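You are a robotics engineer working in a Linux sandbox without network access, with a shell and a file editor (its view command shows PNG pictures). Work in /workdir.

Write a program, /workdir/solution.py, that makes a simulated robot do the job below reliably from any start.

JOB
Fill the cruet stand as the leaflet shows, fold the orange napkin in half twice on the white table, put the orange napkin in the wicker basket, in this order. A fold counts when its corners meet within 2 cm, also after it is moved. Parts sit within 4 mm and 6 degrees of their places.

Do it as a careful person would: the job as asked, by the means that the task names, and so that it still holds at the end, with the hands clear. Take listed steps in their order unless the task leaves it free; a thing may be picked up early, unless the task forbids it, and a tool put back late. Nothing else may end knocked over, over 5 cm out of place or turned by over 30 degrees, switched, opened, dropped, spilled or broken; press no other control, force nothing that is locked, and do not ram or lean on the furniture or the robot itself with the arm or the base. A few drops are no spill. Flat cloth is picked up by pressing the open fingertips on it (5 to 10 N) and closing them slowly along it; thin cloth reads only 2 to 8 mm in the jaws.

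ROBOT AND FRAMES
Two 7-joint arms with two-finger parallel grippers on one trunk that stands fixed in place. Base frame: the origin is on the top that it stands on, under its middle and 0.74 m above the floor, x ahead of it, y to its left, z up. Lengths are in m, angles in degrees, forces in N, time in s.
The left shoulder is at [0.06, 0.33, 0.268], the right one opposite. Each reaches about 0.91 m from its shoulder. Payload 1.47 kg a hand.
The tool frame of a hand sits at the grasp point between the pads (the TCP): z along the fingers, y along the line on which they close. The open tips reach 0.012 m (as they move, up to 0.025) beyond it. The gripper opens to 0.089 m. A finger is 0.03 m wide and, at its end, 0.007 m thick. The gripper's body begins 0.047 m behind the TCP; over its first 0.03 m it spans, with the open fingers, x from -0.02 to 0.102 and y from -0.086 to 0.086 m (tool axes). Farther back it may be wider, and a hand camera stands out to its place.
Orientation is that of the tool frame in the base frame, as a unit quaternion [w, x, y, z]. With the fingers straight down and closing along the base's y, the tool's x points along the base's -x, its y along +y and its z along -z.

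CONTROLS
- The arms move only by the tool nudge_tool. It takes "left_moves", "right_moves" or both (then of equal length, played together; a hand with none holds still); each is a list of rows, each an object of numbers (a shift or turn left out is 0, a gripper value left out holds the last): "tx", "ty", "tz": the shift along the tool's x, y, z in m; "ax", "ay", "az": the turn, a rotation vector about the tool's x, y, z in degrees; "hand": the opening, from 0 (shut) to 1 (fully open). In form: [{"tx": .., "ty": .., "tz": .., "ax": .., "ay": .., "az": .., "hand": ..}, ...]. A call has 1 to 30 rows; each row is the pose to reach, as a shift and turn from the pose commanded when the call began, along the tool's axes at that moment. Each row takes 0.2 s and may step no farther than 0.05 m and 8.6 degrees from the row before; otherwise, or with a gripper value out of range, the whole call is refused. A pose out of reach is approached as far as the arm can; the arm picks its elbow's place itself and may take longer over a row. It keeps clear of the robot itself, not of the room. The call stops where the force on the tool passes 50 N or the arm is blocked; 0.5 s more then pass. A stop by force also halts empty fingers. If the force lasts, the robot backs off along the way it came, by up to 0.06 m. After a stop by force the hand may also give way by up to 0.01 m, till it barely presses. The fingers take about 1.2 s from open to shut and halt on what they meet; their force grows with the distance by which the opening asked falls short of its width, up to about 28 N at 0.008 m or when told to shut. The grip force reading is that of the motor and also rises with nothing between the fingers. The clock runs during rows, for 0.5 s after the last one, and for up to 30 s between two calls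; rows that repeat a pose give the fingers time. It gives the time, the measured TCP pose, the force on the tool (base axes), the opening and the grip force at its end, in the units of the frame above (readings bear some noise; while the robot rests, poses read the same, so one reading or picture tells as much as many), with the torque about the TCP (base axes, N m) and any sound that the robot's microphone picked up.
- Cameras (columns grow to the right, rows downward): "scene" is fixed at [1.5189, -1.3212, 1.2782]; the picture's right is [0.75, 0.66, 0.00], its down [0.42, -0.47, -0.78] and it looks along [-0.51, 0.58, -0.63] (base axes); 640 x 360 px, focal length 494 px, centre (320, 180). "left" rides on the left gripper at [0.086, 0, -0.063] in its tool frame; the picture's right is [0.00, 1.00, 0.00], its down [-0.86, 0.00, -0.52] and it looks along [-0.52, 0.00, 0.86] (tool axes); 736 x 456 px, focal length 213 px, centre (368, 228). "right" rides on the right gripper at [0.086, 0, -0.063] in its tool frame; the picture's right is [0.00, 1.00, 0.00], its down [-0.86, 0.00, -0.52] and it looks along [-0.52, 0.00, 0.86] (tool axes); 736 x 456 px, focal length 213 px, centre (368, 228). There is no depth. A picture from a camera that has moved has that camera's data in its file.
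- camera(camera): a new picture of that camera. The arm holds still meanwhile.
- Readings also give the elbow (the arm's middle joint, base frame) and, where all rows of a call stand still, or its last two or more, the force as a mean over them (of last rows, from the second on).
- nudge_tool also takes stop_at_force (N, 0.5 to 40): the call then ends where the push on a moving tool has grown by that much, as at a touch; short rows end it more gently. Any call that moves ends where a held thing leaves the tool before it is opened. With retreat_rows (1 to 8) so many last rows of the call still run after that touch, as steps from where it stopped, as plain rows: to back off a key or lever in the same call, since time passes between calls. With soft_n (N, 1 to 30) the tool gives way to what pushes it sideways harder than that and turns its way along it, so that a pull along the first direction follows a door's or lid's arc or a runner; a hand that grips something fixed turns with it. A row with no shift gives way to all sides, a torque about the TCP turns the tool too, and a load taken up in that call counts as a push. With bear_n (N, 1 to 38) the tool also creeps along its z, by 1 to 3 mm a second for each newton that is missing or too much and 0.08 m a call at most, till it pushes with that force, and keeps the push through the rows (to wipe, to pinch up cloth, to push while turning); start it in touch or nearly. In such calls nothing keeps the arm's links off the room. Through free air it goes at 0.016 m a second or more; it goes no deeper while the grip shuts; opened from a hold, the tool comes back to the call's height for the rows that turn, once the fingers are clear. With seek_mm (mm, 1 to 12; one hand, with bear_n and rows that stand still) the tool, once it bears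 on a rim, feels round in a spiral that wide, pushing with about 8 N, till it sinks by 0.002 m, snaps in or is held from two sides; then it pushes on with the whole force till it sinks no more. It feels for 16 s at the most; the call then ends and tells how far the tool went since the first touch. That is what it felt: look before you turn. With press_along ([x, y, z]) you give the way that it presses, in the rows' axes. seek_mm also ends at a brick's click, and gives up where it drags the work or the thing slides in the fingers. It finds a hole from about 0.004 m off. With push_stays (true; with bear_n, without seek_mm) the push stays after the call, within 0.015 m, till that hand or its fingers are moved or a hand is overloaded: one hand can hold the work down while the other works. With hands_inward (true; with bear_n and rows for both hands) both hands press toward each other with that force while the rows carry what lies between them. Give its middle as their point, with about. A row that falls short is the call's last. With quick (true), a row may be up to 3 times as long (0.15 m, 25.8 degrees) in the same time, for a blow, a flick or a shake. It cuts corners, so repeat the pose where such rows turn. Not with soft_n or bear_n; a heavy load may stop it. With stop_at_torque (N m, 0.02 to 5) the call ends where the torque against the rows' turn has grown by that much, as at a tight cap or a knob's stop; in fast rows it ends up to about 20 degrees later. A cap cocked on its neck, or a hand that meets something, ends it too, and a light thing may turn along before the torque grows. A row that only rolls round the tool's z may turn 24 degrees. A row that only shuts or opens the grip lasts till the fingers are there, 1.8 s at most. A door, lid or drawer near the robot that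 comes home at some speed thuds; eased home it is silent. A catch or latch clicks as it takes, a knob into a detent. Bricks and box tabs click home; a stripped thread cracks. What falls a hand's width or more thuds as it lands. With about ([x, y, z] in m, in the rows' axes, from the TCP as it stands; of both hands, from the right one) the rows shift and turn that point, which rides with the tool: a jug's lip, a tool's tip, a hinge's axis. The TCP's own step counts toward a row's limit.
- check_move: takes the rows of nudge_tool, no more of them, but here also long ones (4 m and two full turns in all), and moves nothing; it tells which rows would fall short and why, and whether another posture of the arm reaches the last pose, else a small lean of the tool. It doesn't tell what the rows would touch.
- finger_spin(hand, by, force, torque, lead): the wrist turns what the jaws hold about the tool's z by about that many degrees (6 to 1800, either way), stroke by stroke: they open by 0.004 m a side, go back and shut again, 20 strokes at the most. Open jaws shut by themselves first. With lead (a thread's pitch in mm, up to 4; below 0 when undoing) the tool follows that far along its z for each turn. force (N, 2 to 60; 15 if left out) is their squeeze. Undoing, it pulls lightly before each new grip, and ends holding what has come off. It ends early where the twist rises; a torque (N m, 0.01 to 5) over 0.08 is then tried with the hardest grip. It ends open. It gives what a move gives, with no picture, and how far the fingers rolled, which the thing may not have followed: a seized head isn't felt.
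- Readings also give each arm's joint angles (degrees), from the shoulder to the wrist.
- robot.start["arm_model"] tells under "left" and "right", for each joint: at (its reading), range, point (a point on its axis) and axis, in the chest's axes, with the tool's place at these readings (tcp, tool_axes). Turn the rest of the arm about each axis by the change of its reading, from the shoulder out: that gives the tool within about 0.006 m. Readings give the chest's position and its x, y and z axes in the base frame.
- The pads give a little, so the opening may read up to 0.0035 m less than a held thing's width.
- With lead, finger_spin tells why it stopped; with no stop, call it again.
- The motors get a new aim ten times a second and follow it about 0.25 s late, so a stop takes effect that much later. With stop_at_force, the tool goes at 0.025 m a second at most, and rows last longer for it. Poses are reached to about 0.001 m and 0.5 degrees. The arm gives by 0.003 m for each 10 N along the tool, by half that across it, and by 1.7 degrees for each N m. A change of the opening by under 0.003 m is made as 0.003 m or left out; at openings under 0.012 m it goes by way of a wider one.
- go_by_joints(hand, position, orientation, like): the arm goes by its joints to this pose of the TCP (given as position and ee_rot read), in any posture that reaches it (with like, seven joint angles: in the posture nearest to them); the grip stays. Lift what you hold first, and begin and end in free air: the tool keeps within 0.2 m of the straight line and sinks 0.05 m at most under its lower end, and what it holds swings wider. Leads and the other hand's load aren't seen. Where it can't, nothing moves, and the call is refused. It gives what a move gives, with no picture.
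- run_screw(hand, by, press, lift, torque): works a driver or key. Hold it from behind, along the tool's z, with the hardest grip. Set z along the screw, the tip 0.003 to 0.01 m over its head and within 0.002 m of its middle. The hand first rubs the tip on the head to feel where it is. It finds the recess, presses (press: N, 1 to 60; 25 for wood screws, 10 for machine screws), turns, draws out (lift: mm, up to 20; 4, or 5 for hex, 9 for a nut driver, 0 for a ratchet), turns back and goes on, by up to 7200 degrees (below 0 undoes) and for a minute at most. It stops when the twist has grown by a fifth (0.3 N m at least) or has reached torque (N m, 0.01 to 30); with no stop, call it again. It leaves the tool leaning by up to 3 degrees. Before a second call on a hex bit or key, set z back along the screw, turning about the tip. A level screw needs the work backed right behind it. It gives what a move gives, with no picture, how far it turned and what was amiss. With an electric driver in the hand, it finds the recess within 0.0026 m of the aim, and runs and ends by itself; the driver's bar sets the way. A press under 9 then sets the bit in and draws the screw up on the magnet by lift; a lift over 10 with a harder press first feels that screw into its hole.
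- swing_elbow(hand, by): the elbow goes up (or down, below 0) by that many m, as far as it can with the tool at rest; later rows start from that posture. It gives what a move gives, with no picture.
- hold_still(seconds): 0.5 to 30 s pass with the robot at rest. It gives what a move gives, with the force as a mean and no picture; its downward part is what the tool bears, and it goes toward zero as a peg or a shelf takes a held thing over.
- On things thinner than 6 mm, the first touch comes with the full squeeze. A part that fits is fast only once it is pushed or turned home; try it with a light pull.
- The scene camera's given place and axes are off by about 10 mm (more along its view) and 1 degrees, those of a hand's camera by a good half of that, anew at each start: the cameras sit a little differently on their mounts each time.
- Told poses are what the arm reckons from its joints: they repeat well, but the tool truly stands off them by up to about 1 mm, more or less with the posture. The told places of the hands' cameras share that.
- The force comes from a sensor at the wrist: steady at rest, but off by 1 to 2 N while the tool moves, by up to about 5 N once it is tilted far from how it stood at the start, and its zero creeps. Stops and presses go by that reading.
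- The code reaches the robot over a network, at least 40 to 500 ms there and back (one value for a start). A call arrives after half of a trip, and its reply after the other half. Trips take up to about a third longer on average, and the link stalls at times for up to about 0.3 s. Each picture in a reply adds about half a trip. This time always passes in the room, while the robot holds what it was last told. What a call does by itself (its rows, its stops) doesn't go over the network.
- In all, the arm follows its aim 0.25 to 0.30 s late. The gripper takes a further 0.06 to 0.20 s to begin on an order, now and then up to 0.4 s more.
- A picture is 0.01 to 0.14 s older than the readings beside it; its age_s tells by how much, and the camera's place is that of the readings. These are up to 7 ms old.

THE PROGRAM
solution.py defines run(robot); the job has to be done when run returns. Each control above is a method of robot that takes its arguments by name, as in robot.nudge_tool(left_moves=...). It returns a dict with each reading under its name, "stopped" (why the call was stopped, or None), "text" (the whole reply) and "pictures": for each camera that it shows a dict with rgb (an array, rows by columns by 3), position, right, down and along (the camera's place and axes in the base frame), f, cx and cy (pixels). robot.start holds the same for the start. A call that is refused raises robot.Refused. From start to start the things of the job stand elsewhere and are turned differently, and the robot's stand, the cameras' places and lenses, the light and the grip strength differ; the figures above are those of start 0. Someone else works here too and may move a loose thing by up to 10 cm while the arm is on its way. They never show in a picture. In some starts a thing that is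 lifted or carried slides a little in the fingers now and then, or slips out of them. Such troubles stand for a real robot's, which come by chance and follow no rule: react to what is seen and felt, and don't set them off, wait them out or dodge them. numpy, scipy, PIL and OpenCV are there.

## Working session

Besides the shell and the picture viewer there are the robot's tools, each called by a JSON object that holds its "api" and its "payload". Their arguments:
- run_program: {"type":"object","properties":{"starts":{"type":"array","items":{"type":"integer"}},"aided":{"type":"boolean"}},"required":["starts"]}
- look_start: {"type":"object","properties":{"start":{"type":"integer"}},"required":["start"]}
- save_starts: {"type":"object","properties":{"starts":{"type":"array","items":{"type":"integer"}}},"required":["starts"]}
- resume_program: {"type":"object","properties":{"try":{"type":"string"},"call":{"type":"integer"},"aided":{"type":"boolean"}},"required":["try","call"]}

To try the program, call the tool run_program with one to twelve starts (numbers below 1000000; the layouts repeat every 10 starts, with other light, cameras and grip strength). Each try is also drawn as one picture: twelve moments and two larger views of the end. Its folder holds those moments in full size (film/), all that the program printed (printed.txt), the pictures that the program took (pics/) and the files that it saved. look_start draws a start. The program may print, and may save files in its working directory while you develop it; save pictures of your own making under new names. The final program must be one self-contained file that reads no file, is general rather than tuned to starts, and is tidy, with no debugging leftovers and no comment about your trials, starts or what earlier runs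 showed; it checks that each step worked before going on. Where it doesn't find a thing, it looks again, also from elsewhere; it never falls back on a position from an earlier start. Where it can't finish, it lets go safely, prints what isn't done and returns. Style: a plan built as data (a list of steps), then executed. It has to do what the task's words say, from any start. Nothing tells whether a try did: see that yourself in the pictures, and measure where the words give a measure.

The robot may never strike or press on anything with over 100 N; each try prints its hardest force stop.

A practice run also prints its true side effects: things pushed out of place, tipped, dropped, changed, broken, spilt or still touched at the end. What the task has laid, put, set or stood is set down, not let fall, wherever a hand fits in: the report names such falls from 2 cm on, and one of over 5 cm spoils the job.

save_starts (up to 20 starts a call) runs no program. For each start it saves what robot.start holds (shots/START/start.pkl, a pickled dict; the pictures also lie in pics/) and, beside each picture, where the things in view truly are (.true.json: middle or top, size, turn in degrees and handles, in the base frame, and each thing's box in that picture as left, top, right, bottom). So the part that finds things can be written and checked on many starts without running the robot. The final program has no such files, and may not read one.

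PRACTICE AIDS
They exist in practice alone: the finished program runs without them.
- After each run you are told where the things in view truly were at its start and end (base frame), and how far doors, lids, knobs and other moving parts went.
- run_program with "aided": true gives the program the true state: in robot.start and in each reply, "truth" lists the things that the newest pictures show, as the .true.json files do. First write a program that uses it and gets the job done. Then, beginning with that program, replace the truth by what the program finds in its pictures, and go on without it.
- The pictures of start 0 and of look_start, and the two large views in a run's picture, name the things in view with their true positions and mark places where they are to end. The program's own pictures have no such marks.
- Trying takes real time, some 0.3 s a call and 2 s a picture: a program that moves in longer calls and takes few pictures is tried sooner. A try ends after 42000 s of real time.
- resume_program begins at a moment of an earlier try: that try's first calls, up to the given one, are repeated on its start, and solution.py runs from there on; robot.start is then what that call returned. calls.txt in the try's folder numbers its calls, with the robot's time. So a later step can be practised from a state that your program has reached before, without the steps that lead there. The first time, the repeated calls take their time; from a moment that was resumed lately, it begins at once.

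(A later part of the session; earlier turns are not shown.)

View /workdir/view/a.png

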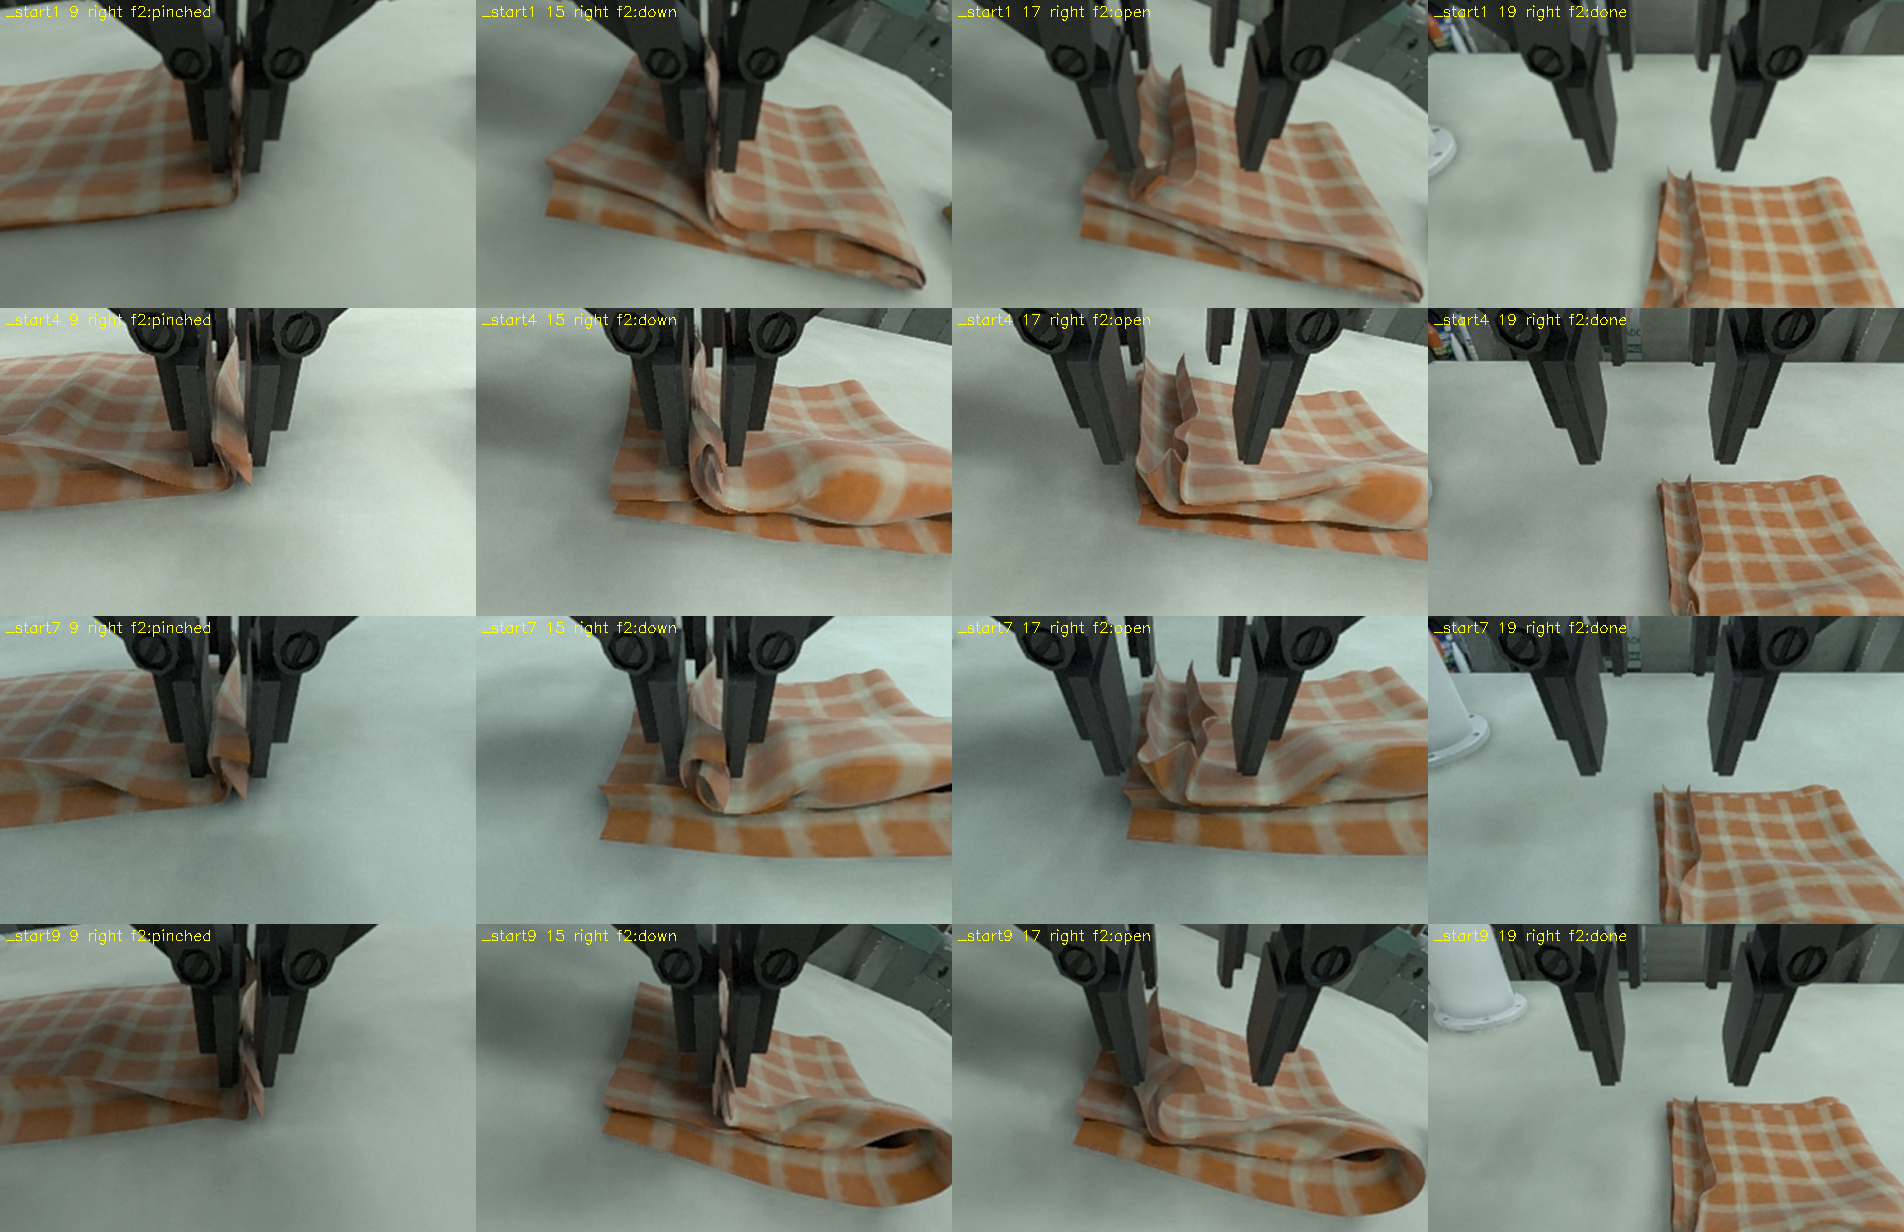

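```bash
cd /workdir; for s in 1 4 9; do echo == $s; grep -E "^(turn:done|f2:|c:)" runs/017_start$s/log.txt | sed -e 's/, /,/g' | cut -c1-330 | awk '{print $1,$3,$5}' ; done; grep -A6 "## f2:pinched" runs/017_start1/log.txt | cut -c1-250 | head -12; grep -B2 -A0 "## f2:down" runs/017_start1/log.txt | cut -c1-300 | head -3
```

```text
== 1
turn:done [[0.509,0.31,0.002],[0.17,0.329,0.001],[0.175,0.322,0.001],[0.513,0.3,0.001]] [[0.163,0.172,0.001],[0.491,0.153,0.001],[0.509,0.31,0.002],[0.17,0.329,0.001]]
f2:pressed [[0.51,0.31,0.001],[0.17,0.329,0.001],[0.175,0.322,0.001],[0.514,0.3,0.001]] [[0.163,0.172,0.001],[0.491,0.156,0.001],[0.51,0.31,0.001],[0.17,0.329,0.001]]
f2:pinched [[0.47,0.316,0.006],[0.171,0.326,0.001],[0.175,0.32,0.001],[0.467,0.305,0.002]] [[0.165,0.169,0.001],[0.443,0.158,0.001],[0.47,0.316,0.006],[0.171,0.326,0.001]]
f2:up [[0.563,0.316,0.142],[0.345,0.293,0.001],[0.349,0.286,0.001],[0.561,0.305,0.138]] [[0.345,0.293,0.001],[0.348,0.135,0.001],[0.56,0.161,0.137],[0.563,0.316,0.142]]
f2:near [[0.435,0.299,0.055],[0.348,0.294,0.001],[0.351,0.287,0.001],[0.434,0.288,0.051]] [[0.345,0.135,0.001],[0.518,0.136,0.012],[0.528,0.291,0.017],[0.348,0.294,0.001]]
f2:down [[0.395,0.302,0.02],[0.348,0.295,0.001],[0.351,0.288,0.001],[0.396,0.291,0.016]] [[0.339,0.138,0.001],[0.498,0.131,0.004],[0.52,0.286,0.009],[0.348,0.295,0.001]]
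f2:open [[0.355,0.302,0.018],[0.348,0.296,0.002],[0.351,0.289,0.001],[0.377,0.294,0.02]] [[0.338,0.138,0.001],[0.498,0.131,0.003],[0.521,0.285,0.008],[0.355,0.302,0.018]]
f2:done [[0.355,0.302,0.018],[0.348,0.296,0.002],[0.351,0.289,0.001],[0.377,0.294,0.02]] [[0.338,0.138,0.001],[0.498,0.131,0.003],[0.521,0.285,0.008],[0.355,0.302,0.018]]
c:pressed [[0.357,0.302,0.018],[0.348,0.296,0.002],[0.351,0.289,0.001],[0.378,0.294,0.02]] [[0.338,0.142,0.001],[0.499,0.132,0.003],[0.521,0.286,0.007],[0.348,0.296,0.002]]
c:pinched [[0.393,0.298,0.036],[0.395,0.283,0.011],[0.373,0.274,0.001],[0.393,0.291,0.037]] [[0.393,0.298,0.036],[0.39,0.131,0.001],[0.511,0.137,0.016],[0.524,0.291,0.016]]
c:up [[0.512,0.303,0.227],[0.512,0.283,0.206],[0.474,0.128,0.071],[0.513,0.297,0.229]] [[0.488,0.283,0.082],[0.474,0.128,0.071],[0.576,0.157,0.089],[0.512,0.303,0.227]]
c:hang [[0.774,0.171,0.229],[0.78,0.154,0.206],[0.746,-0.003,0.065],[0.775,0.164,0.23]] [[0.774,0.171,0.229],[0.746,-0.003,0.065],[0.845,0.022,0.093],[0.794,0.162,0.19]]
c:done [[0.637,0.17,0.027],[0.649,0.147,0.005],[0.708,0.01,0.005],[0.645,0.166,0.025]] [[0.645,0.004,0.01],[0.788,0.009,0.016],[0.787,0.157,0.018],[0.637,0.17,0.027]]
== 4
turn:done [[0.165,0.363,0.001],[0.502,0.37,0.001],[0.498,0.369,0.002],[0.162,0.365,0.002]] [[0.162,0.365,0.002],[0.18,0.213,0.001],[0.507,0.218,0.002],[0.502,0.37,0.001]]
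f2:pressed [[0.165,0.363,0.001],[0.503,0.369,0.001],[0.498,0.369,0.002],[0.162,0.365,0.002]] [[0.162,0.365,0.002],[0.18,0.213,0.001],[0.506,0.22,0.002],[0.503,0.369,0.001]]
f2:pinched [[0.161,0.362,0.001],[0.455,0.367,0.003],[0.456,0.367,0.009],[0.158,0.363,0.002]] [[0.158,0.363,0.002],[0.179,0.212,0.001],[0.465,0.217,0.004],[0.454,0.37,0.022]]
f2:up [[0.329,0.363,0.001],[0.56,0.365,0.138],[0.56,0.365,0.144],[0.33,0.365,0.001]] [[0.33,0.365,0.001],[0.345,0.213,0.001],[0.565,0.219,0.14],[0.558,0.367,0.139]]
f2:near [[0.329,0.363,0.001],[0.415,0.36,0.051],[0.414,0.36,0.057],[0.33,0.365,0.001]] [[0.33,0.365,0.001],[0.345,0.213,0.001],[0.504,0.207,0.017],[0.502,0.374,0.004]]
f2:down [[0.327,0.364,0.001],[0.373,0.361,0.015],[0.372,0.361,0.021],[0.328,0.367,0.001]] [[0.328,0.367,0.001],[0.343,0.215,0.002],[0.487,0.209,0.013],[0.497,0.372,0.008]]
f2:open [[0.326,0.365,0.001],[0.358,0.359,0.021],[0.332,0.36,0.014],[0.328,0.368,0.001]] [[0.328,0.368,0.001],[0.34,0.215,0.001],[0.489,0.209,0.012],[0.497,0.372,0.005]]
f2:done [[0.326,0.365,0.001],[0.358,0.359,0.021],[0.332,0.36,0.014],[0.328,0.368,0.001]] [[0.328,0.368,0.001],[0.34,0.215,0.001],[0.489,0.209,0.012],[0.497,0.372,0.005]]
c:pressed [[0.327,0.366,0.001],[0.356,0.358,0.021],[0.33,0.359,0.011],[0.329,0.368,0.001]] [[0.329,0.368,0.001],[0.343,0.217,0.027],[0.482,0.211,0.024],[0.498,0.372,0.004]]
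c:pinched [[0.371,0.364,0.004],[0.373,0.357,0.037],[0.368,0.352,0.034],[0.37,0.37,0.007]] [[0.386,0.214,0.013],[0.481,0.208,0.029],[0.505,0.365,0.01],[0.37,0.37,0.007]]
c:up [[0.496,0.364,0.197],[0.5,0.359,0.229],[0.495,0.355,0.228],[0.495,0.37,0.199]] [[0.482,0.205,0.139],[0.528,0.189,0.138],[0.536,0.348,0.088],[0.495,0.37,0.199]]
c:hang [[0.78,0.231,0.198],[0.778,0.224,0.231],[0.774,0.219,0.228],[0.779,0.236,0.2]] [[0.776,0.235,0.215],[0.79,0.074,0.139],[0.835,0.064,0.123],[0.824,0.223,0.091]]
c:done [[0.656,0.213,0.005],[0.642,0.215,0.032],[0.632,0.211,0.025],[0.632,0.221,0.005]] [[0.616,0.076,0.027],[0.756,0.048,0.03],[0.793,0.203,0.008],[0.632,0.221,0.005]]
== 9
turn:done [[0.166,0.115,0.001],[0.506,0.118,0.001],[0.501,0.122,0.001],[0.163,0.117,0.002]] [[0.163,0.117,0.002],[0.178,-0.036,0.001],[0.508,-0.032,0.001],[0.506,0.118,0.001]]
f2:pressed [[0.166,0.115,0.001],[0.508,0.118,0.001],[0.503,0.121,0.001],[0.163,0.117,0.002]] [[0.163,0.117,0.002],[0.178,-0.036,0.001],[0.507,-0.031,0.001],[0.508,0.118,0.001]]
f2:pinched [[0.165,0.114,0.001],[0.46,0.114,0.004],[0.462,0.119,0.007],[0.161,0.116,0.002]] [[0.161,0.116,0.002],[0.179,-0.036,0.001],[0.465,-0.036,0.004],[0.461,0.12,0.02]]
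f2:up [[0.338,0.113,0.001],[0.561,0.112,0.14],[0.562,0.116,0.143],[0.337,0.115,0.002]] [[0.337,0.115,0.002],[0.351,-0.038,0.001],[0.562,-0.034,0.14],[0.562,0.116,0.143]]
f2:near [[0.339,0.113,0.001],[0.424,0.106,0.052],[0.424,0.111,0.056],[0.338,0.115,0.002]] [[0.338,0.115,0.002],[0.35,-0.037,0.001],[0.512,-0.046,0.016],[0.51,0.123,0.003]]
f2:down [[0.337,0.116,0.001],[0.384,0.108,0.025],[0.383,0.112,0.029],[0.336,0.118,0.002]] [[0.336,0.118,0.002],[0.343,-0.035,0.001],[0.486,-0.045,0.024],[0.507,0.119,0.005]]
f2:open [[0.337,0.116,0.001],[0.366,0.105,0.021],[0.343,0.11,0.014],[0.336,0.119,0.002]] [[0.336,0.119,0.002],[0.342,-0.035,0.001],[0.489,-0.046,0.02],[0.507,0.119,0.005]]
f2:done [[0.337,0.116,0.001],[0.364,0.105,0.021],[0.343,0.11,0.014],[0.336,0.119,0.002]] [[0.336,0.119,0.002],[0.342,-0.039,0.021],[0.489,-0.046,0.02],[0.507,0.119,0.005]]
c:pressed [[0.338,0.116,0.001],[0.364,0.106,0.021],[0.343,0.11,0.013],[0.337,0.119,0.002]] [[0.337,0.119,0.002],[0.345,-0.039,0.016],[0.486,-0.046,0.021],[0.508,0.118,0.004]]
c:pinched [[0.385,0.107,0.016],[0.385,0.106,0.039],[0.375,0.107,0.029],[0.373,0.114,0.019]] [[0.386,-0.038,0.053],[0.485,-0.049,0.025],[0.518,0.111,0.007],[0.373,0.114,0.019]]
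c:up [[0.447,0.022,0.128],[0.514,0.112,0.23],[0.503,0.112,0.222],[0.503,0.111,0.215]] [[0.46,0.079,0.135],[0.505,-0.049,0.132],[0.545,-0.051,0.108],[0.513,0.119,0.21]]
## f2:pinched
58 pic v008 left f2:pinched
## f2:pinched
59 pic v009 right f2:pinched
f2:pinched own [[0.47, 0.316, 0.006], [0.171, 0.326, 0.001], [0.175, 0.32, 0.001], [0.467, 0.305, 0.002]] out [[0.165, 0.169, 0.001], [0.443, 0.158, 0.001], [0.47, 0.316, 0.006], [0.171, 0.326, 0.001]] 0.03 0.42
60 122.6 nudge_  L5 [0.4634, 0.2878, 0.0646] F[0.1, 0.0, 0.1] o0.0046 g28.4 J[24.8, 5.1, -18.6, 142.1, 3.0, 33.0, 85.1] R5 [0.4475, 0.1833, 0.0673] F[0.2, 0.1, -0.1] o0.0038 g27.7 J[31.0, 39.1, 23.8, 97.1, -12.9, 35.0, 156.6]  
61 125.3 nudge_  L9 [0.5601, 0.2882, 0.1642] F[-0.1, 0.1, 0.1] o0.0046 g28.2 J[23.0, 10.7, -19.1, 115.4, 4.1, 54.8, 91.8] R9 [0.5594, 0.1829, 0.1678] F[-0.2, -0.2, -1.2] o0.0038 g27.4 J[29.0, 49.3, 24.7, 61.2, -9.8, 62.6, 138.3]  
## f2:up
62 pic v010 left f2:up
f2:near own [[0.435, 0.299, 0.055], [0.348, 0.294, 0.001], [0.351, 0.287, 0.001], [0.434, 0.288, 0.051]] out [[0.345, 0.135, 0.001], [0.518, 0.136, 0.012], [0.528, 0.291, 0.017], [0.348, 0.294, 0.001]] 0.078 0.26
67 132.4 nudge_  L7 [0.3841, 0.2747, 0.0411] F[0.4, 0.4, 0.0] o0.0046 g28.2 J[-15.1, -3.2, 10.1, 163.5, -81.3, -2.5, 166.9] R7 [0.3843, 0.1678, 0.0441] F[0.1, 0.2, -0.1] o0.0038 g27.8 J[65.3, 29.6, -9.1, 118.6, -28.0, 10.9, 175.1]  
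## f2:down
```

```bash
cd /workdir; cat dev/pairs.py; sed -n 1,107p dev/e9.py | cut -c1-220
```

```text
import sys,re,ast,numpy as np
# offsets of the R and L corner pairs (top minus low), per tag; in fold-1 frame for f1/f2:sq/pinched tags
for run in sys.argv[1:]:
    print('==',run); ix=None; F=np.eye(3)
    for l in open(f'/workdir/runs/{run}/log.txt'):
        m=re.match(r'(\S+) own (\[\[.*?\]\]) out (\[\[.*?\]\]) (\S+)',l)
        if not m: continue
        C=np.array(ast.literal_eval(m[2]))
        if ix is None: c=C.mean(0); ix=[int(np.argmax((C-c)[:,:2]@np.array(d))) for d in [(-1,-1),(-1,1),(1,-1),(1,1)]]
        n=C[ix]
        if m[1]=='f1:done': w=n[3]-n[2]; w/=np.linalg.norm(w); F=np.array([[w[1],-w[0],0],[w[0],w[1],0],[0,0,1]])
        if m[1]=='f2:hang': F=np.eye(3)
        if m[1] in('sl:done','f1:pinched','f1:laid','f1:down','f1:open'): continue
        n=n@F.T*1000; f=lambda v:'(%3d,%3d,%3d)'%tuple(np.round(v))
        print(f'{m[1]:11s} R',f(n[0]-n[2]),'L',f(n[1]-n[3]),' Rlow',f(n[2]),'Llow',f(n[3]),m[4])
SIGN={'right':-1,'left':1}
def reaching(hand,tip,side,lean,toward,limit=40):
    for more in range(0,limit+1,2):
        pose=at_tip(tip,attitude(side,np.asarray(lean)+toward*more))
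        if within_reach(hand,pose): return pose
    return None
class Line:
    def __init__(s,width,turned,splay): s.width=width; s.turned=turned; s.splay=splay
    def poses(s,middle,across,z,roll=0.0,air=True,psi=0):
        v=heading(across); out={}
        for h,g in SIGN.items():
            tip=np.r_[middle+g*v*s.width/2,z]; side=across+s.turned[h]-psi
            home=unit((SHOULDER[h]-tip)[:2])
            for r in (roll,roll*0.6,roll*0.3,0):
                P=reaching(h,tip,side,g*v*s.splay+heading(across-90)*r,home if air else v*np.sign(v@home),44 if air and r==0 else 24)
                if P is not None: break
            if P is None: raise Trouble(f'{h} cannot reach {tip}')
            out[h]=shifted(P,UP*(0.015*abs(P.R[2,0])))
        return out
def run(robot):
    k=which(robot); A=Arms(robot); _note(robot.start)
    #   psi, op1, lay dir, bias, op2, bear2, mode
    V={0:(14,.042,1,.005,.08,9,0),1:(7,.08,1,.005,.08,9,0),2:(0,.042,-1,.005,.08,9,0),3:(20,.042,1,.005,.08,9,1),4:(14,.042,1,.005,.085,7,1),
       5:(0,.042,1,-.003,.08,9,1),6:(14,.08,1,.005,.08,9,0),7:(10,.06,1,.005,.074,9,0),8:(14,.042,-1,.005,.08,9,1),9:(28,.042,1,.005,.08,9,2),10:(0,.042,1,.005,.08,9,2),12:(14,.042,1,.005,.085,9,2)}[k]
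    print(V); SIDE=0.021; ZS=0.012
    def pic(s,*cs):
        for c in cs: tag(s); A.call('camera',camera=c)
        t=TRUTH['orange napkin']; log(s,'own',t['own_corners'],'out',t['corners'],t['top_z'],t['lies_open'])
        return np.array(t['own_corners'])
    def go(goal,op):
        L={h:A.arc(h,goal[h]) for h in goal}; A.follow([{h:L[h][i] for h in L} for i in range(8)],step=0.045,opening=op)
    ops=lambda: [A.opening('right'),A.opening('left')]
    def close(hs,to,bear,**kw):
        for tries in range(3):
            now=max(A.opening(h) for h in hs); n=max(2,int((now-to)/0.006))
            rows=[{}]*2+[{'hand':float(x)} for x in np.linspace(now/0.089,min(now,max(to,0.014))/0.089,n)[1:]]+([{'hand':0.0}] if to==0 else [{}]*2)
            r=A.call('nudge_tool',**{h+'_moves':rows for h in hs},bear_n=bear,**kw)
            if not r['stopped']: break
            print('  again',ops())
    def pinch(H,m,ac,op,cam,bear,psi=0,mode=0,first='right'):
        ext=max(0,op-0.04)*0.2; other=[h for h in HANDS if h!=first]
        A.follow([H.poses(m,ac,z,0,False,psi) for z in (0.05,0.02)],opening=op)
        if mode==1:
            A.move(first,H.poses(m,ac,0.005-ext,0,False,psi)[first],step=0.005); close([first],0.03,bear); pic('f2:first',*cam)
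            A.move(other[0],H.poses(m,ac,0.005-ext,0,False,psi)[other[0]],step=0.005); close(other,0.03,bear); pic('f2:mid',*cam)
        else:
            A.follow([H.poses(m,ac,0.005-ext,0,False,psi)],step=0.005)
        if mode==2:
            for to in (0.06,0.04,0.022): close(HANDS,to,bear,push_stays=True); pic('f2:mid',*cam[1:])
        close(HANDS,0,bear); o=[ops()]
        rows=[{'tz':-0.002},{'tz':-0.004},{'tz':-0.005},{'tz':-0.005},{'tz':-0.006},{'tz':-0.006}]
        A.call('nudge_tool',left_moves=rows,right_moves=rows); o.append(ops())
        pic(TAG[0][:2]+':pinched',*cam)
        A.follow([H.poses(m,ac,0.04,0,False)],step=0.008); o.append(ops())
        print(' pinch',o)
    def lay(H,e,ac,g,hang,roll,z,drag):
        u=heading(ac-90)*g
        A.follow([H.poses(e-u*(hang+drag),ac,hang+0.012,g*roll),H.poses(e-u*(hang+drag-0.05),ac,hang-0.015,g*roll),H.poses(e-u*0.02,ac,z+0.008,g*roll),H.poses(e,ac,z,g*roll)],step=0.02)
    def letgo(name,H,e,ac,g,roll,z,cam):
        u=heading(ac-90)*g
        A.grip(HANDS,0.022); pic(name+':open',cam)
        A.follow([H.poses(e+u*0.04*np.tan(np.radians(roll)),ac,z+0.04,g*roll),H.poses(e,ac,0.16)],step=0.02)
        return pic(name+':done','right','left')
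    try:
        ty=TRUTH['white table']['top'][1]
        B=TRUTH['wicker basket inside']; b=np.array(B['top'][:2]); ac2=B['yaw']
        bx=b[0]-0.12*(abs(np.cos(np.radians(ac2)))+abs(np.sin(np.radians(ac2))))
        C=np.array(TRUTH['orange napkin']['own_corners'])[:,:2]; c=C.mean(0)
        ix=[int(np.argmax((C-c)@np.array(d))) for d in [(-1,-1),(-1,1),(1,-1),(1,1)]]; nr,nl,fr,fl=C[ix]
        mm=lambda a,b: np.round(1000*(C[ix[a]]-C[ix[b]])).astype(int).tolist()
        ac=bearing(nl-nr+fl-fr); goal=np.array([bx-0.015-0.172,ty+0.225])
        A.follow([{h:Pose(np.r_[A.pose(h).p[:2],0.36],A.pose(h).R) for h in HANDS}])
        A.move('right',Pose(np.array([0.5,A.pose('right').p[1],0.36]),A.pose('right').R))
        off=np.zeros(2); at=lambda c,a,z: at_tip(np.r_[c+spin(a-90)[:2,:2]@off,z],attitude(a-90))
        go({'left':at(c,ac,0.22),'right':at_tip([0.5,-0.2,0.33],attitude(90))},0.07); A.raise_elbow('right'); A.raise_elbow('left')
        A.move('left',at(c,ac,0.015)); A.move('left',at(c,ac,-0.002),step=0.006)
        A.call('nudge_tool',left_moves=[{}]*3,bear_n=5); z=tip_of(A.pose('left'))[2]
        A.move('left',at(np.array([goal[0],c[1]-0.02]),90,z),step=0.02,bear_n=5); z=tip_of(A.pose('left'))[2]
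        A.move('left',at(goal,90,z),step=0.02,bear_n=5)
        A.move('left',at(goal,90,0.03),at(goal+[0.08,0],90,0.25))
        C=pic('sl:done','left'); 
        nr,nl,fr,fl=C[ix,:2]; r,l=(nr+fr)/2,(nl+fl)/2; ac=bearing(l-r); m=(l+r)/2
        H=Line(np.linalg.norm(l-r)-2*SIDE,{'right':0,'left':0},0)
        P=H.poses(m,ac,0.2); go({'left':P['left'],'right':at_tip([0.45,ty-0.05,0.3],attitude(90))},V[1]); A.follow([P]); A.raise_elbow('right'); A.raise_elbow('left')
        tag('f1:start'); pinch(H,m,ac,V[1],['left'],7,V[0]); hang=0.172-V[1]/2; g=V[2]
        A.follow([H.poses(m,ac,hang+0.02)],step=0.02); C=pic('f1:up','left'); print(' hang',mm(0,2),mm(1,3))
        e=np.array([goal[0],ty+0.04+V[1]/2 if g>0 else ty+0.06+hang]); s=e+[0,g*(hang+0.04)]
        A.follow([H.poses(m+(s-m)*t,ac*(1-t),hang+0.02) for t in np.arange(1,7)/6],step=0.022)
        lay(H,e,0,g,hang,0,ZS,0.04)
        C=letgo('f1',H,e,0,g,0,ZS,'left'); print('fold1',mm(0,2),mm(1,3),TRUTH['orange napkin']['top_z'])
        r,l=(C[ix[0],:2]+C[ix[2],:2])/2,(C[ix[1],:2]+C[ix[3],:2])/2; ac=bearing(l-r)+90
        H=Line(0.165-2*SIDE,{'right':180,'left':0},7); m=(l+r)/2-g*heading(ac)*0.0835+[V[3],0]
        P=H.poses(m,ac,0.2)
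        go({'right':at_tip([0.38,ty+0.0,0.28],attitude(-45)),'left':at_tip([0.5,ty+0.28,0.2],attitude(45))},V[4]); go(P,V[4]); A.raise_elbow('right'); A.raise_elbow('left')
        pic('f2:hover','right'); pinch(H,m,ac,V[4],['right','left'][::g],V[5],0,V[6],'right' if g>0 else 'left'); hang=0.172-V[4]/2; cam='left' if g>0 else 'right'
        A.follow([H.poses(m,ac,hang+0.03)],step=0.02); C=pic('f2:up',cam); print(' hang',mm(0,1),mm(2,1),mm(3,1))
        e=np.array([bx-0.02-hang-0.05,m[1]])
        lay(H,e,90,-1,hang,0,ZS+0.002,0.05)
        A.grip(HANDS,0.02); A.call('hold_still',seconds=1.0); C=pic('f2:open',cam); print('fold2',mm(0,1),mm(2,1),mm(3,1))
        A.grip(HANDS,0.0); m=e
        A.follow([H.poses(m+[0.06,0],90,0.11),H.poses(m+[0.1,0],90,hang+0.06)],step=0.02); C=pic('ca:up',cam)
        u=heading(ac2-90); e=b-u*0.055
        A.follow([H.poses(np.array([0.62,b[1]+0.05]),90,hang+0.06,-10),H.poses(e+u*(hang+0.025),ac2,hang+0.06,-25)],step=0.025)
        lay(H,e,ac2,-1,hang+0.004,25,ZS+0.008,0.021)
        C=letgo('ca',H,e,ac2,-1,25,ZS+0.008,cam); print('basket',mm(0,1),mm(2,1),mm(3,1),TRUTH['orange napkin']['top_z'])
    except Trouble as e:
        print('TROUBLE',TAG[0],e); pic('trouble','right','left')
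```

```bash
cd /workdir; for r in runs/011_start*; do echo "== $r"; cut -c1-200 $r/printed.txt | head -14; done | head -120
```

```text
== runs/011_start0
(14, 0.042, 1, 0.005, 0.08, 9, 0)
 pinch [[0.0024, 0.0024], [0.0024, 0.0024], [0.0024, 0.0024]]
 hang [0, 10, -8] [-6, 8, 2]
fold1 [16, 32, 0] [17, 2, 0] 0.016
 pinch [[0.0116, 0.0028], [0.0116, 0.0028], [0.0112, 0.0028]]
 hang [-5, 6, 0] [-31, -31, -26] [-2, -11, 5]
fold2 [-15, 13, -8] [5, -23, -8] [-7, -14, -2]
basket [-2, 0, 0] [36, -40, 0] [-1, -18, 1] 0.03
== runs/011_start1
(7, 0.08, 1, 0.005, 0.08, 9, 0)
 pinch [[0.0028, 0.0028], [0.0028, 0.0028], [0.0028, 0.0028]]
 hang [-36, 39, 12] [-13, -5, 1]
fold1 [8, 7, 1] [3, 3, 1] 0.021
 pinch [[0.0028, 0.0038], [0.0028, 0.0035], [0.0028, 0.0035]]
 hang [-14, 6, -1] [-14, -3, -18] [-5, 5, 5]
fold2 [-17, 1, -3] [9, -13, -3] [-6, -4, -1]
basket [-12, 9, -2] [13, -9, -2] [-1, -11, -1] 0.034
== runs/011_start10
(0, 0.042, 1, 0.005, 0.08, 9, 2)
 pinch [[0.0027, 0.0027], [0.002, 0.002], [0.002, 0.002]]
 hang [-17, 9, 2] [-8, 9, 2]
fold1 [13, 8, 0] [13, 5, 0] 0.017
 pinch [[0.004, 0.0045], [0.0032, 0.0032], [0.0032, 0.0032]]
 hang [-14, -16, 1] [-8, -48, -26] [-6, -11, -1]
fold2 [-16, -17, 0] [-14, -49, 0] [-1, -15, 0]
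basket [-8, -10, 0] [27, -45, 0] [1, -14, 0] 0.049
== runs/011_start12
(14, 0.042, 1, 0.005, 0.085, 9, 2)
 pinch [[0.002, 0.0025], [0.002, 0.0025], [0.002, 0.0025]]
 hang [-21, 3, 0] [-16, -1, 1]
fold1 [4, 10, 0] [4, 5, 1] 0.016
 pinch [[0.004, 0.002], [0.0035, 0.002], [0.0035, 0.002]]
 hang [-14, 1, 0] [-66, -65, -24] [15, -53, -24]
fold2 [-13, -3, 0] [-49, -79, 0] [-18, -60, 0]
basket [-14, 4, 0] [-28, -99, 0] [-2, -87, 0] 0.051
== runs/011_start2
(0, 0.042, -1, 0.005, 0.08, 9, 0)
 pinch [[0.0019, 0.0031], [0.0019, 0.0019], [0.0019, 0.0019]]
 hang [-14, 12, 2] [-8, 8, 2]
fold1 [12, 7, -1] [12, 9, 0] 0.017
 pinch [[0.0036, 0.0031], [0.0036, 0.0031], [0.0036, 0.0031]]
 hang [-5, 11, -15] [-20, 5, -14] [20, -17, 22]
fold2 [14, 16, -1] [9, 11, -1] [-14, -14, -1]
basket [-1, 3, -1] [-6, -8, -1] [-30, -32, -1] 0.023
== runs/011_start3
(20, 0.042, 1, 0.005, 0.08, 9, 1)
 pinch [[0.0023, 0.002], [0.002, 0.0023], [0.002, 0.002]]
 hang [-2, 5, -7] [-28, 4, -4]
fold1 [4, 14, 0] [4, 24, 0] 0.027
 pinch [[0.0031, 0.0039], [0.0031, 0.0035], [0.0031, 0.0035]]
 hang [-25, -24, -18] [-3, -47, -41] [-1, -20, -4]
fold2 [4, -19, 0] [42, -60, 0] [6, -28, 0]
basket [16, -22, 0] [46, -59, 0] [11, -31, 1] 0.035
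== runs/011_start4
(14, 0.042, 1, 0.005, 0.085, 7, 1)
 pinch [[0.0025, 0.0025], [0.0025, 0.0025], [0.0025, 0.0025]]
 hang [-28, 3, 0] [-21, -1, 2]
fold1 [2, 2, 0] [1, 4, 1] 0.016
 pinch [[0.0027, 0.0035], [0.0027, 0.0025], [0.0027, 0.0025]]
 hang [-42, -41, -31] [-54, -63, -31] [-4, -6, -7]
fold2 [-18, -43, 0] [-26, -60, 0] [3, -10, 1]
basket [-19, -63, 2] [-3, -84, 0] [19, -30, 5] 0.029
== runs/011_start5
(0, 0.042, 1, -0.003, 0.08, 9, 1)
 pinch [[0.0024, 0.0024], [0.0024, 0.0024], [0.0024, 0.0024]]
 hang [-14, 9, 3] [-2, 8, 2]
fold1 [14, 7, 0] [14, 1, 0] 0.017
 pinch [[0.0032, 0.004], [0.0032, 0.0036], [0.0032, 0.0036]]
 hang [-19, 14, 37] [-11, 4, 16] [-2, 14, 22]
fold2 [-54, 4, 0] [-24, -18, 0] [-23, 5, 0]
basket [-53, 11, 0] [-19, -1, 0] [-17, -3, 0] 0.029
== runs/011_start6
(14, 0.08, 1, 0.005, 0.08, 9, 0)
 pinch [[0.0029, 0.0029], [0.0029, 0.0029], [0.0029, 0.0029]]
 hang [-16, -9, 1] [-7, -11, 3]
fold1 [-6, 3, 1] [-7, 1, 0] 0.021
 pinch [[0.0029, 0.0035], [0.0029, 0.0035], [0.0029, 0.0035]]
 hang [-29, -14, -16] [-15, -9, -21] [-13, -10, -19]
fold2 [-4, -17, 0] [12, -19, 0] [15, -17, 1]
basket [-10, 5, -1] [12, -8, -1] [14, -26, -1] 0.042
== runs/011_start7
(10, 0.06, 1, 0.005, 0.074, 9, 0)
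 pinch [[0.0028, 0.002], [0.002, 0.002], [0.002, 0.002]]
 hang [-18, 3, 0] [-34, 3, 0]
fold1 [4, 6, 0] [3, 12, 0] 0.017
 pinch [[0.0032, 0.0036], [0.0032, 0.0036], [0.0028, 0.0036]]
 hang [-32, -22, 15] [-21, -26, -29] [-1, -4, -2]
fold2 [-59, -38, 0] [-47, -32, 0] [-2, -18, 0]
basket [-32, -22, 0] [-19, -43, 0] [3, -21, 2] 0.043
== runs/011_start8
(14, 0.042, -1, 0.005, 0.08, 9, 1)
 pinch [[0.0024, 0.0024], [0.0024, 0.0024], [0.0024, 0.0024]]
 hang [-25, -2, 0] [-11, -1, 1]
fold1 [2, 8, -1] [2, 6, 0] 0.015
 pinch [[0.0073, 0.0032], [0.0057, 0.0032], [0.0035, 0.0032]]
 hang [-10, 0, -2] [-22, -12, 1] [22, -4, 22]
fold2 [-1, 7, -1] [-12, -10, -2] [-20, -10, -1]
basket [0, 12, 0] [-2, -2, -1] [-15, -10, 1] 0.032
== runs/011_start9
(28, 0.042, 1, 0.005, 0.08, 9, 2)
 pinch [[0.0012, 0.0012], [0.0012, 0.0012], [0.0008, 0.0012]]
TROUBLE f1:pinched stopped in row 7 (right hand): the held thing left the tool; the commanded pose is now the measured one
```

```bash
cd /workdir; for r in runs/012_start* runs/015_start* runs/016_start*; do echo "== ${r#runs/} $(grep -iE "^(fold|basket|trouble|carry)" $r/printed.txt | cut -c1-110 | tr '\n' '|' | sed -e 's/, /,/g')"; done
```

```text
== 012_start0 fold1 [7,26,0] [7,3,0] 0.021|fold2 [-46,19,-5] [-66,-4,-5] [-9,-3,-1] 0.036|basket [-68,36,-45] [131,27,-55] [-27,6,-23] 0.06 0.25|
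== 012_start1 fold1 [-2,3,1] [-2,1,0] 0.02|TROUBLE f2:up left cannot reach [0.29766321 0.27895523 0.014     ]|
== 012_start10 fold1 [8,23,0] [10,0,0] 0.021|fold2 [-22,-23,0] [10,-76,0] [-5,-17,0] 0.05|basket [-257,44,-4] [-39,-30,1] [-8,-30,15] 0.058 0.3|
== 012_start12 fold1 [-3,4,1] [-1,3,0] 0.019|fold2 [-24,10,0] [27,-61,0] [16,-91,12] 0.034|basket [-239,-117,41] [-20,-8,6] [-34,-34,3] 0.059 0.2|
== 012_start2 fold1 [28,1,0] [20,0,0] 0.022|TROUBLE f2:hover stopped in row 4 (right hand): the force on the tool passed its limit at 62 N (the readings a|
== 012_start3 fold1 [-2,2,1] [-1,1,0] 0.019|TROUBLE f2:up left cannot reach [0.27531492 0.38675986 0.0466112 ]|
== 012_start4 fold1 [11,32,0] [10,1,0] 0.02|TROUBLE f2:up left cannot reach [0.28615593 0.33550885 0.0466112 ]|
== 012_start5 fold1 [7,25,0] [7,3,1] 0.019|fold2 [-74,18,-12] [-91,-3,-12] [-21,1,-6] 0.042|basket [126,-27,0] [67,-48,0] [-30,-9,17] 0.043 0.28|
== 012_start6 fold1 [24,19,0] [18,0,0] 0.021|TROUBLE f2:hover stopped in row 4 (right hand): the force on the tool passed its limit at 73 N (the readings a|
== 012_start7 fold1 [-1,4,1] [0,3,1] 0.019|TROUBLE f2:up left cannot reach [0.27058142 0.15540862 0.0466112 ]|
== 012_start8 fold1 [-2,5,1] [-2,2,0] 0.02|fold2 [-1,21,-2] [-1,14,-2] [49,-47,12] 0.033|basket [68,-13,1] [88,69,0] [50,-8,31] 0.047 0.25|
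== 012_start9 fold1 [6,21,0] [9,1,0] 0.02|fold2 [-42,24,-28] [-66,-4,-28] [-8,0,-9] 0.037|basket [36,104,-12] [25,96,-16] [33,74,22] 0.066 0.19|
== 015_start0 FOLD1 R (16,10) L (9,4) z 19|FOLD2 R (-122,115) L (55,131) z 35|BASKET R (-124,111,-13) L (25,110,11) R-L (19,-70) max 192 z 53|
== 015_start1 FOLD1 R (16,10) L (18,3) z 19|FOLD2 R (-45,42,14) L (66,171,-8) R-L (76,-27) max 183 z 44|TROUBLE c:go the right hand fell short of its goal|
== 015_start10 FOLD1 R (25,9) L (18,3) z 18|FOLD2 R (-6,-12,11) L (17,18) R-L (17,-2,8) max 31 z 30|BASKET R (0,-11,13) L (-3,10,7) R-L (-17,-1,8) max 25 z 35|
== 015_start2 FOLD1 R (16,8) L (6,1) z 18|FOLD2 R (3,-14) L (16,8) R-L (-5,-9) max 23 z 25|BASKET R (2,-12) L (91,38,23) R-L (-62,-19,-9) max 117 z 46|
== 015_start3 FOLD1 R (22,9) L (9,5) z 18|FOLD2 R (-38,55,-8) L (35,102) R-L (21,-44) max 124 z 40|TROUBLE c:up stopped in row 9 (right hand): the held thing left the tool; the commanded pose is now the measur|
== 015_start4 FOLD1 R (20,10) L (19,4) z 17|FOLD2 R (-145,121,-7) L (53,113) z 33|BASKET R (3,57,12) L (64,114) R-L (70,-98,16) max 187 z 62|
== 015_start5 FOLD1 R (10,9) L (18,2) z 19|FOLD2 R (-146,112,-11) L (57,128) z 37|BASKET R (-141,39,-7) L (48,148) R-L (53,-68) max 189 z 66|
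== 015_start6 FOLD1 R (15,9) L (8,4) z 18|FOLD2 R (-69,21,27) L (98,198,-10) z 32|BASKET R (-94,94,10) L (79,165,14) R-L (61,-32,-8) max 183 z 44|
== 015_start7 FOLD1 R (21,10) L (18,4) z 18|FOLD2 R (-55,82,24) L (19,100) R-L (34,-55,12) max 154 z 32|BASKET R (-51,82,-7) L (46,123) R-L (-4,-72,12) max 174 z 62|
== 015_start9 FOLD1 R (6,0) L (8,-4) z 19|FOLD2 R (-135,126,-8) L (36,145) z 35|BASKET R (-140,99,-11) L (-10,79) R-L (64,-45,10) max 193 z 56|
== 016_start0 FOLD1 R (12,9) L (5,1) z 18|TROUBLE f2:sq1 stopped in row 3 (left hand): the held thing left the tool; the commanded pose is now the measu|
== 016_start1 FOLD1 R (15,8) L (5,1) z 18|FOLD2 R (-1,-10) L (6,9) R-L (12,-2) max 17 z 31|TROUBLE c:sq1 stopped in row 3 (right hand): the held thing left the tool; the commanded pose is now the measu|
== 016_start10 FOLD1 R (18,2) L (-4,-6) z 19|TROUBLE f1:sq1 stopped in row 3 (right hand): the held thing left the tool; the commanded pose is now the meas|
== 016_start12 FOLD1 R (13,2) L (20,-7) z 20|FOLD2 R (-5,-12,8) L (15,32) R-L (-4,-4) max 35 z 25|BASKET R (-91,51) L (125,55,-11) R-L (-24,-116) max 177 z 53|
== 016_start16 FOLD1 R (12,9) L (9,1) z 18|FOLD2 R (18,2,8) L (19,16) R-L (4,-19) max 31 z 33|BASKET R (-2,2) L (102,110,-13) R-L (-58,-55) max 155 z 61|
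== 016_start2 FOLD1 R (13,5) L (4,-3) z 19|FOLD2 R (-3,-9) L (19,35) R-L (-1,-7) max 39 z 24|BASKET R (-7,-19) L (-3,-63) R-L (-56,68) max 120 z 30|
== 016_start4 FOLD1 R (22,2) L (-1,-3) z 18|TROUBLE f1:sq stopped in row 4 (right hand): the held thing left the tool; the commanded pose is now the measu|
== 016_start5 FOLD1 R (15,8) L (6,2) z 18|FOLD2 R (5,-6) L (9,9) R-L (-3,-14) max 22 z 40|BASKET R (-16,0) L (12,-2) R-L (-102,-146) max 185 z 53|
== 016_start6 FOLD1 R (15,8) L (8,1) z 18|TROUBLE f1:sq1 stopped in row 3 (left hand): the held thing left the tool; the commanded pose is now the measu|
== 016_start7 FOLD1 R (23,5) L (6,-4) z 19|TROUBLE f1:sq1 stopped in row 3 (right hand): the held thing left the tool; the commanded pose is now the meas|
== 016_start8 FOLD1 R (16,3) L (-5,-6) z 20|TROUBLE f1:sq1 stopped in row 3 (left hand): the held thing left the tool; the commanded pose is now the measu|
== 016_start9 FOLD1 R (21,8) L (18,3) z 18|TROUBLE f1:sq stopped in row 4 (right hand): the held thing left the tool; the commanded pose is now the measu|
```

```bash
cd /workdir; for s in 4 7 9; do echo == $s; grep -E "pic v0[0-9]+ (left|right) (turn:done|f2:near|f2:down|f2:done)" runs/017_start$s/log.txt | tr '\n' ';'; echo; done; sed -n 40,48p runs/017_start4/calls.txt | cut -c1-120; grep -E "^f2:(open|done)" runs/017_start3/log.txt | cut -c1-120; ls runs/017_start4 | grep -v pkl
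```

```text
== 4
42 pic v005 left turn:done;64 pic v012 left f2:near;65 pic v013 right f2:near;67 pic v014 left f2:down;68 pic v015 right f2:down;73 pic v018 left f2:done;74 pic v019 right f2:done;
== 7
39 pic v005 left turn:done;58 pic v012 left f2:near;59 pic v013 right f2:near;61 pic v014 left f2:down;62 pic v015 right f2:down;67 pic v018 left f2:done;68 pic v019 right f2:done;
== 9
41 pic v005 left turn:done;61 pic v012 left f2:near;62 pic v013 right f2:near;64 pic v014 left f2:down;65 pic v015 right f2:down;70 pic v018 left f2:done;71 pic v019 right f2:done;
40 81.7 s nudge_tool
41 83.6 s nudge_tool
42 83.7 s camera
43 86.7 s nudge_tool
44 89.9 s nudge_tool
45 91.8 s nudge_tool
46 93.0 s swing_elbow
47 94.7 s nudge_tool
48 96.9 s nudge_tool
f2:open own [[0.407, 0.404, 0.026], [0.356, 0.402, 0.001], [0.358, 0.396, 0.001], [0.411, 0.394, 0.025]] out [[0.336, 0.
f2:done own [[0.365, 0.407, 0.014], [0.355, 0.402, 0.002], [0.358, 0.396, 0.001], [0.384, 0.395, 0.02]] out [[0.336, 0.2
calls.txt
film
film.png
log.txt
pics
printed.txt
solution.py
```

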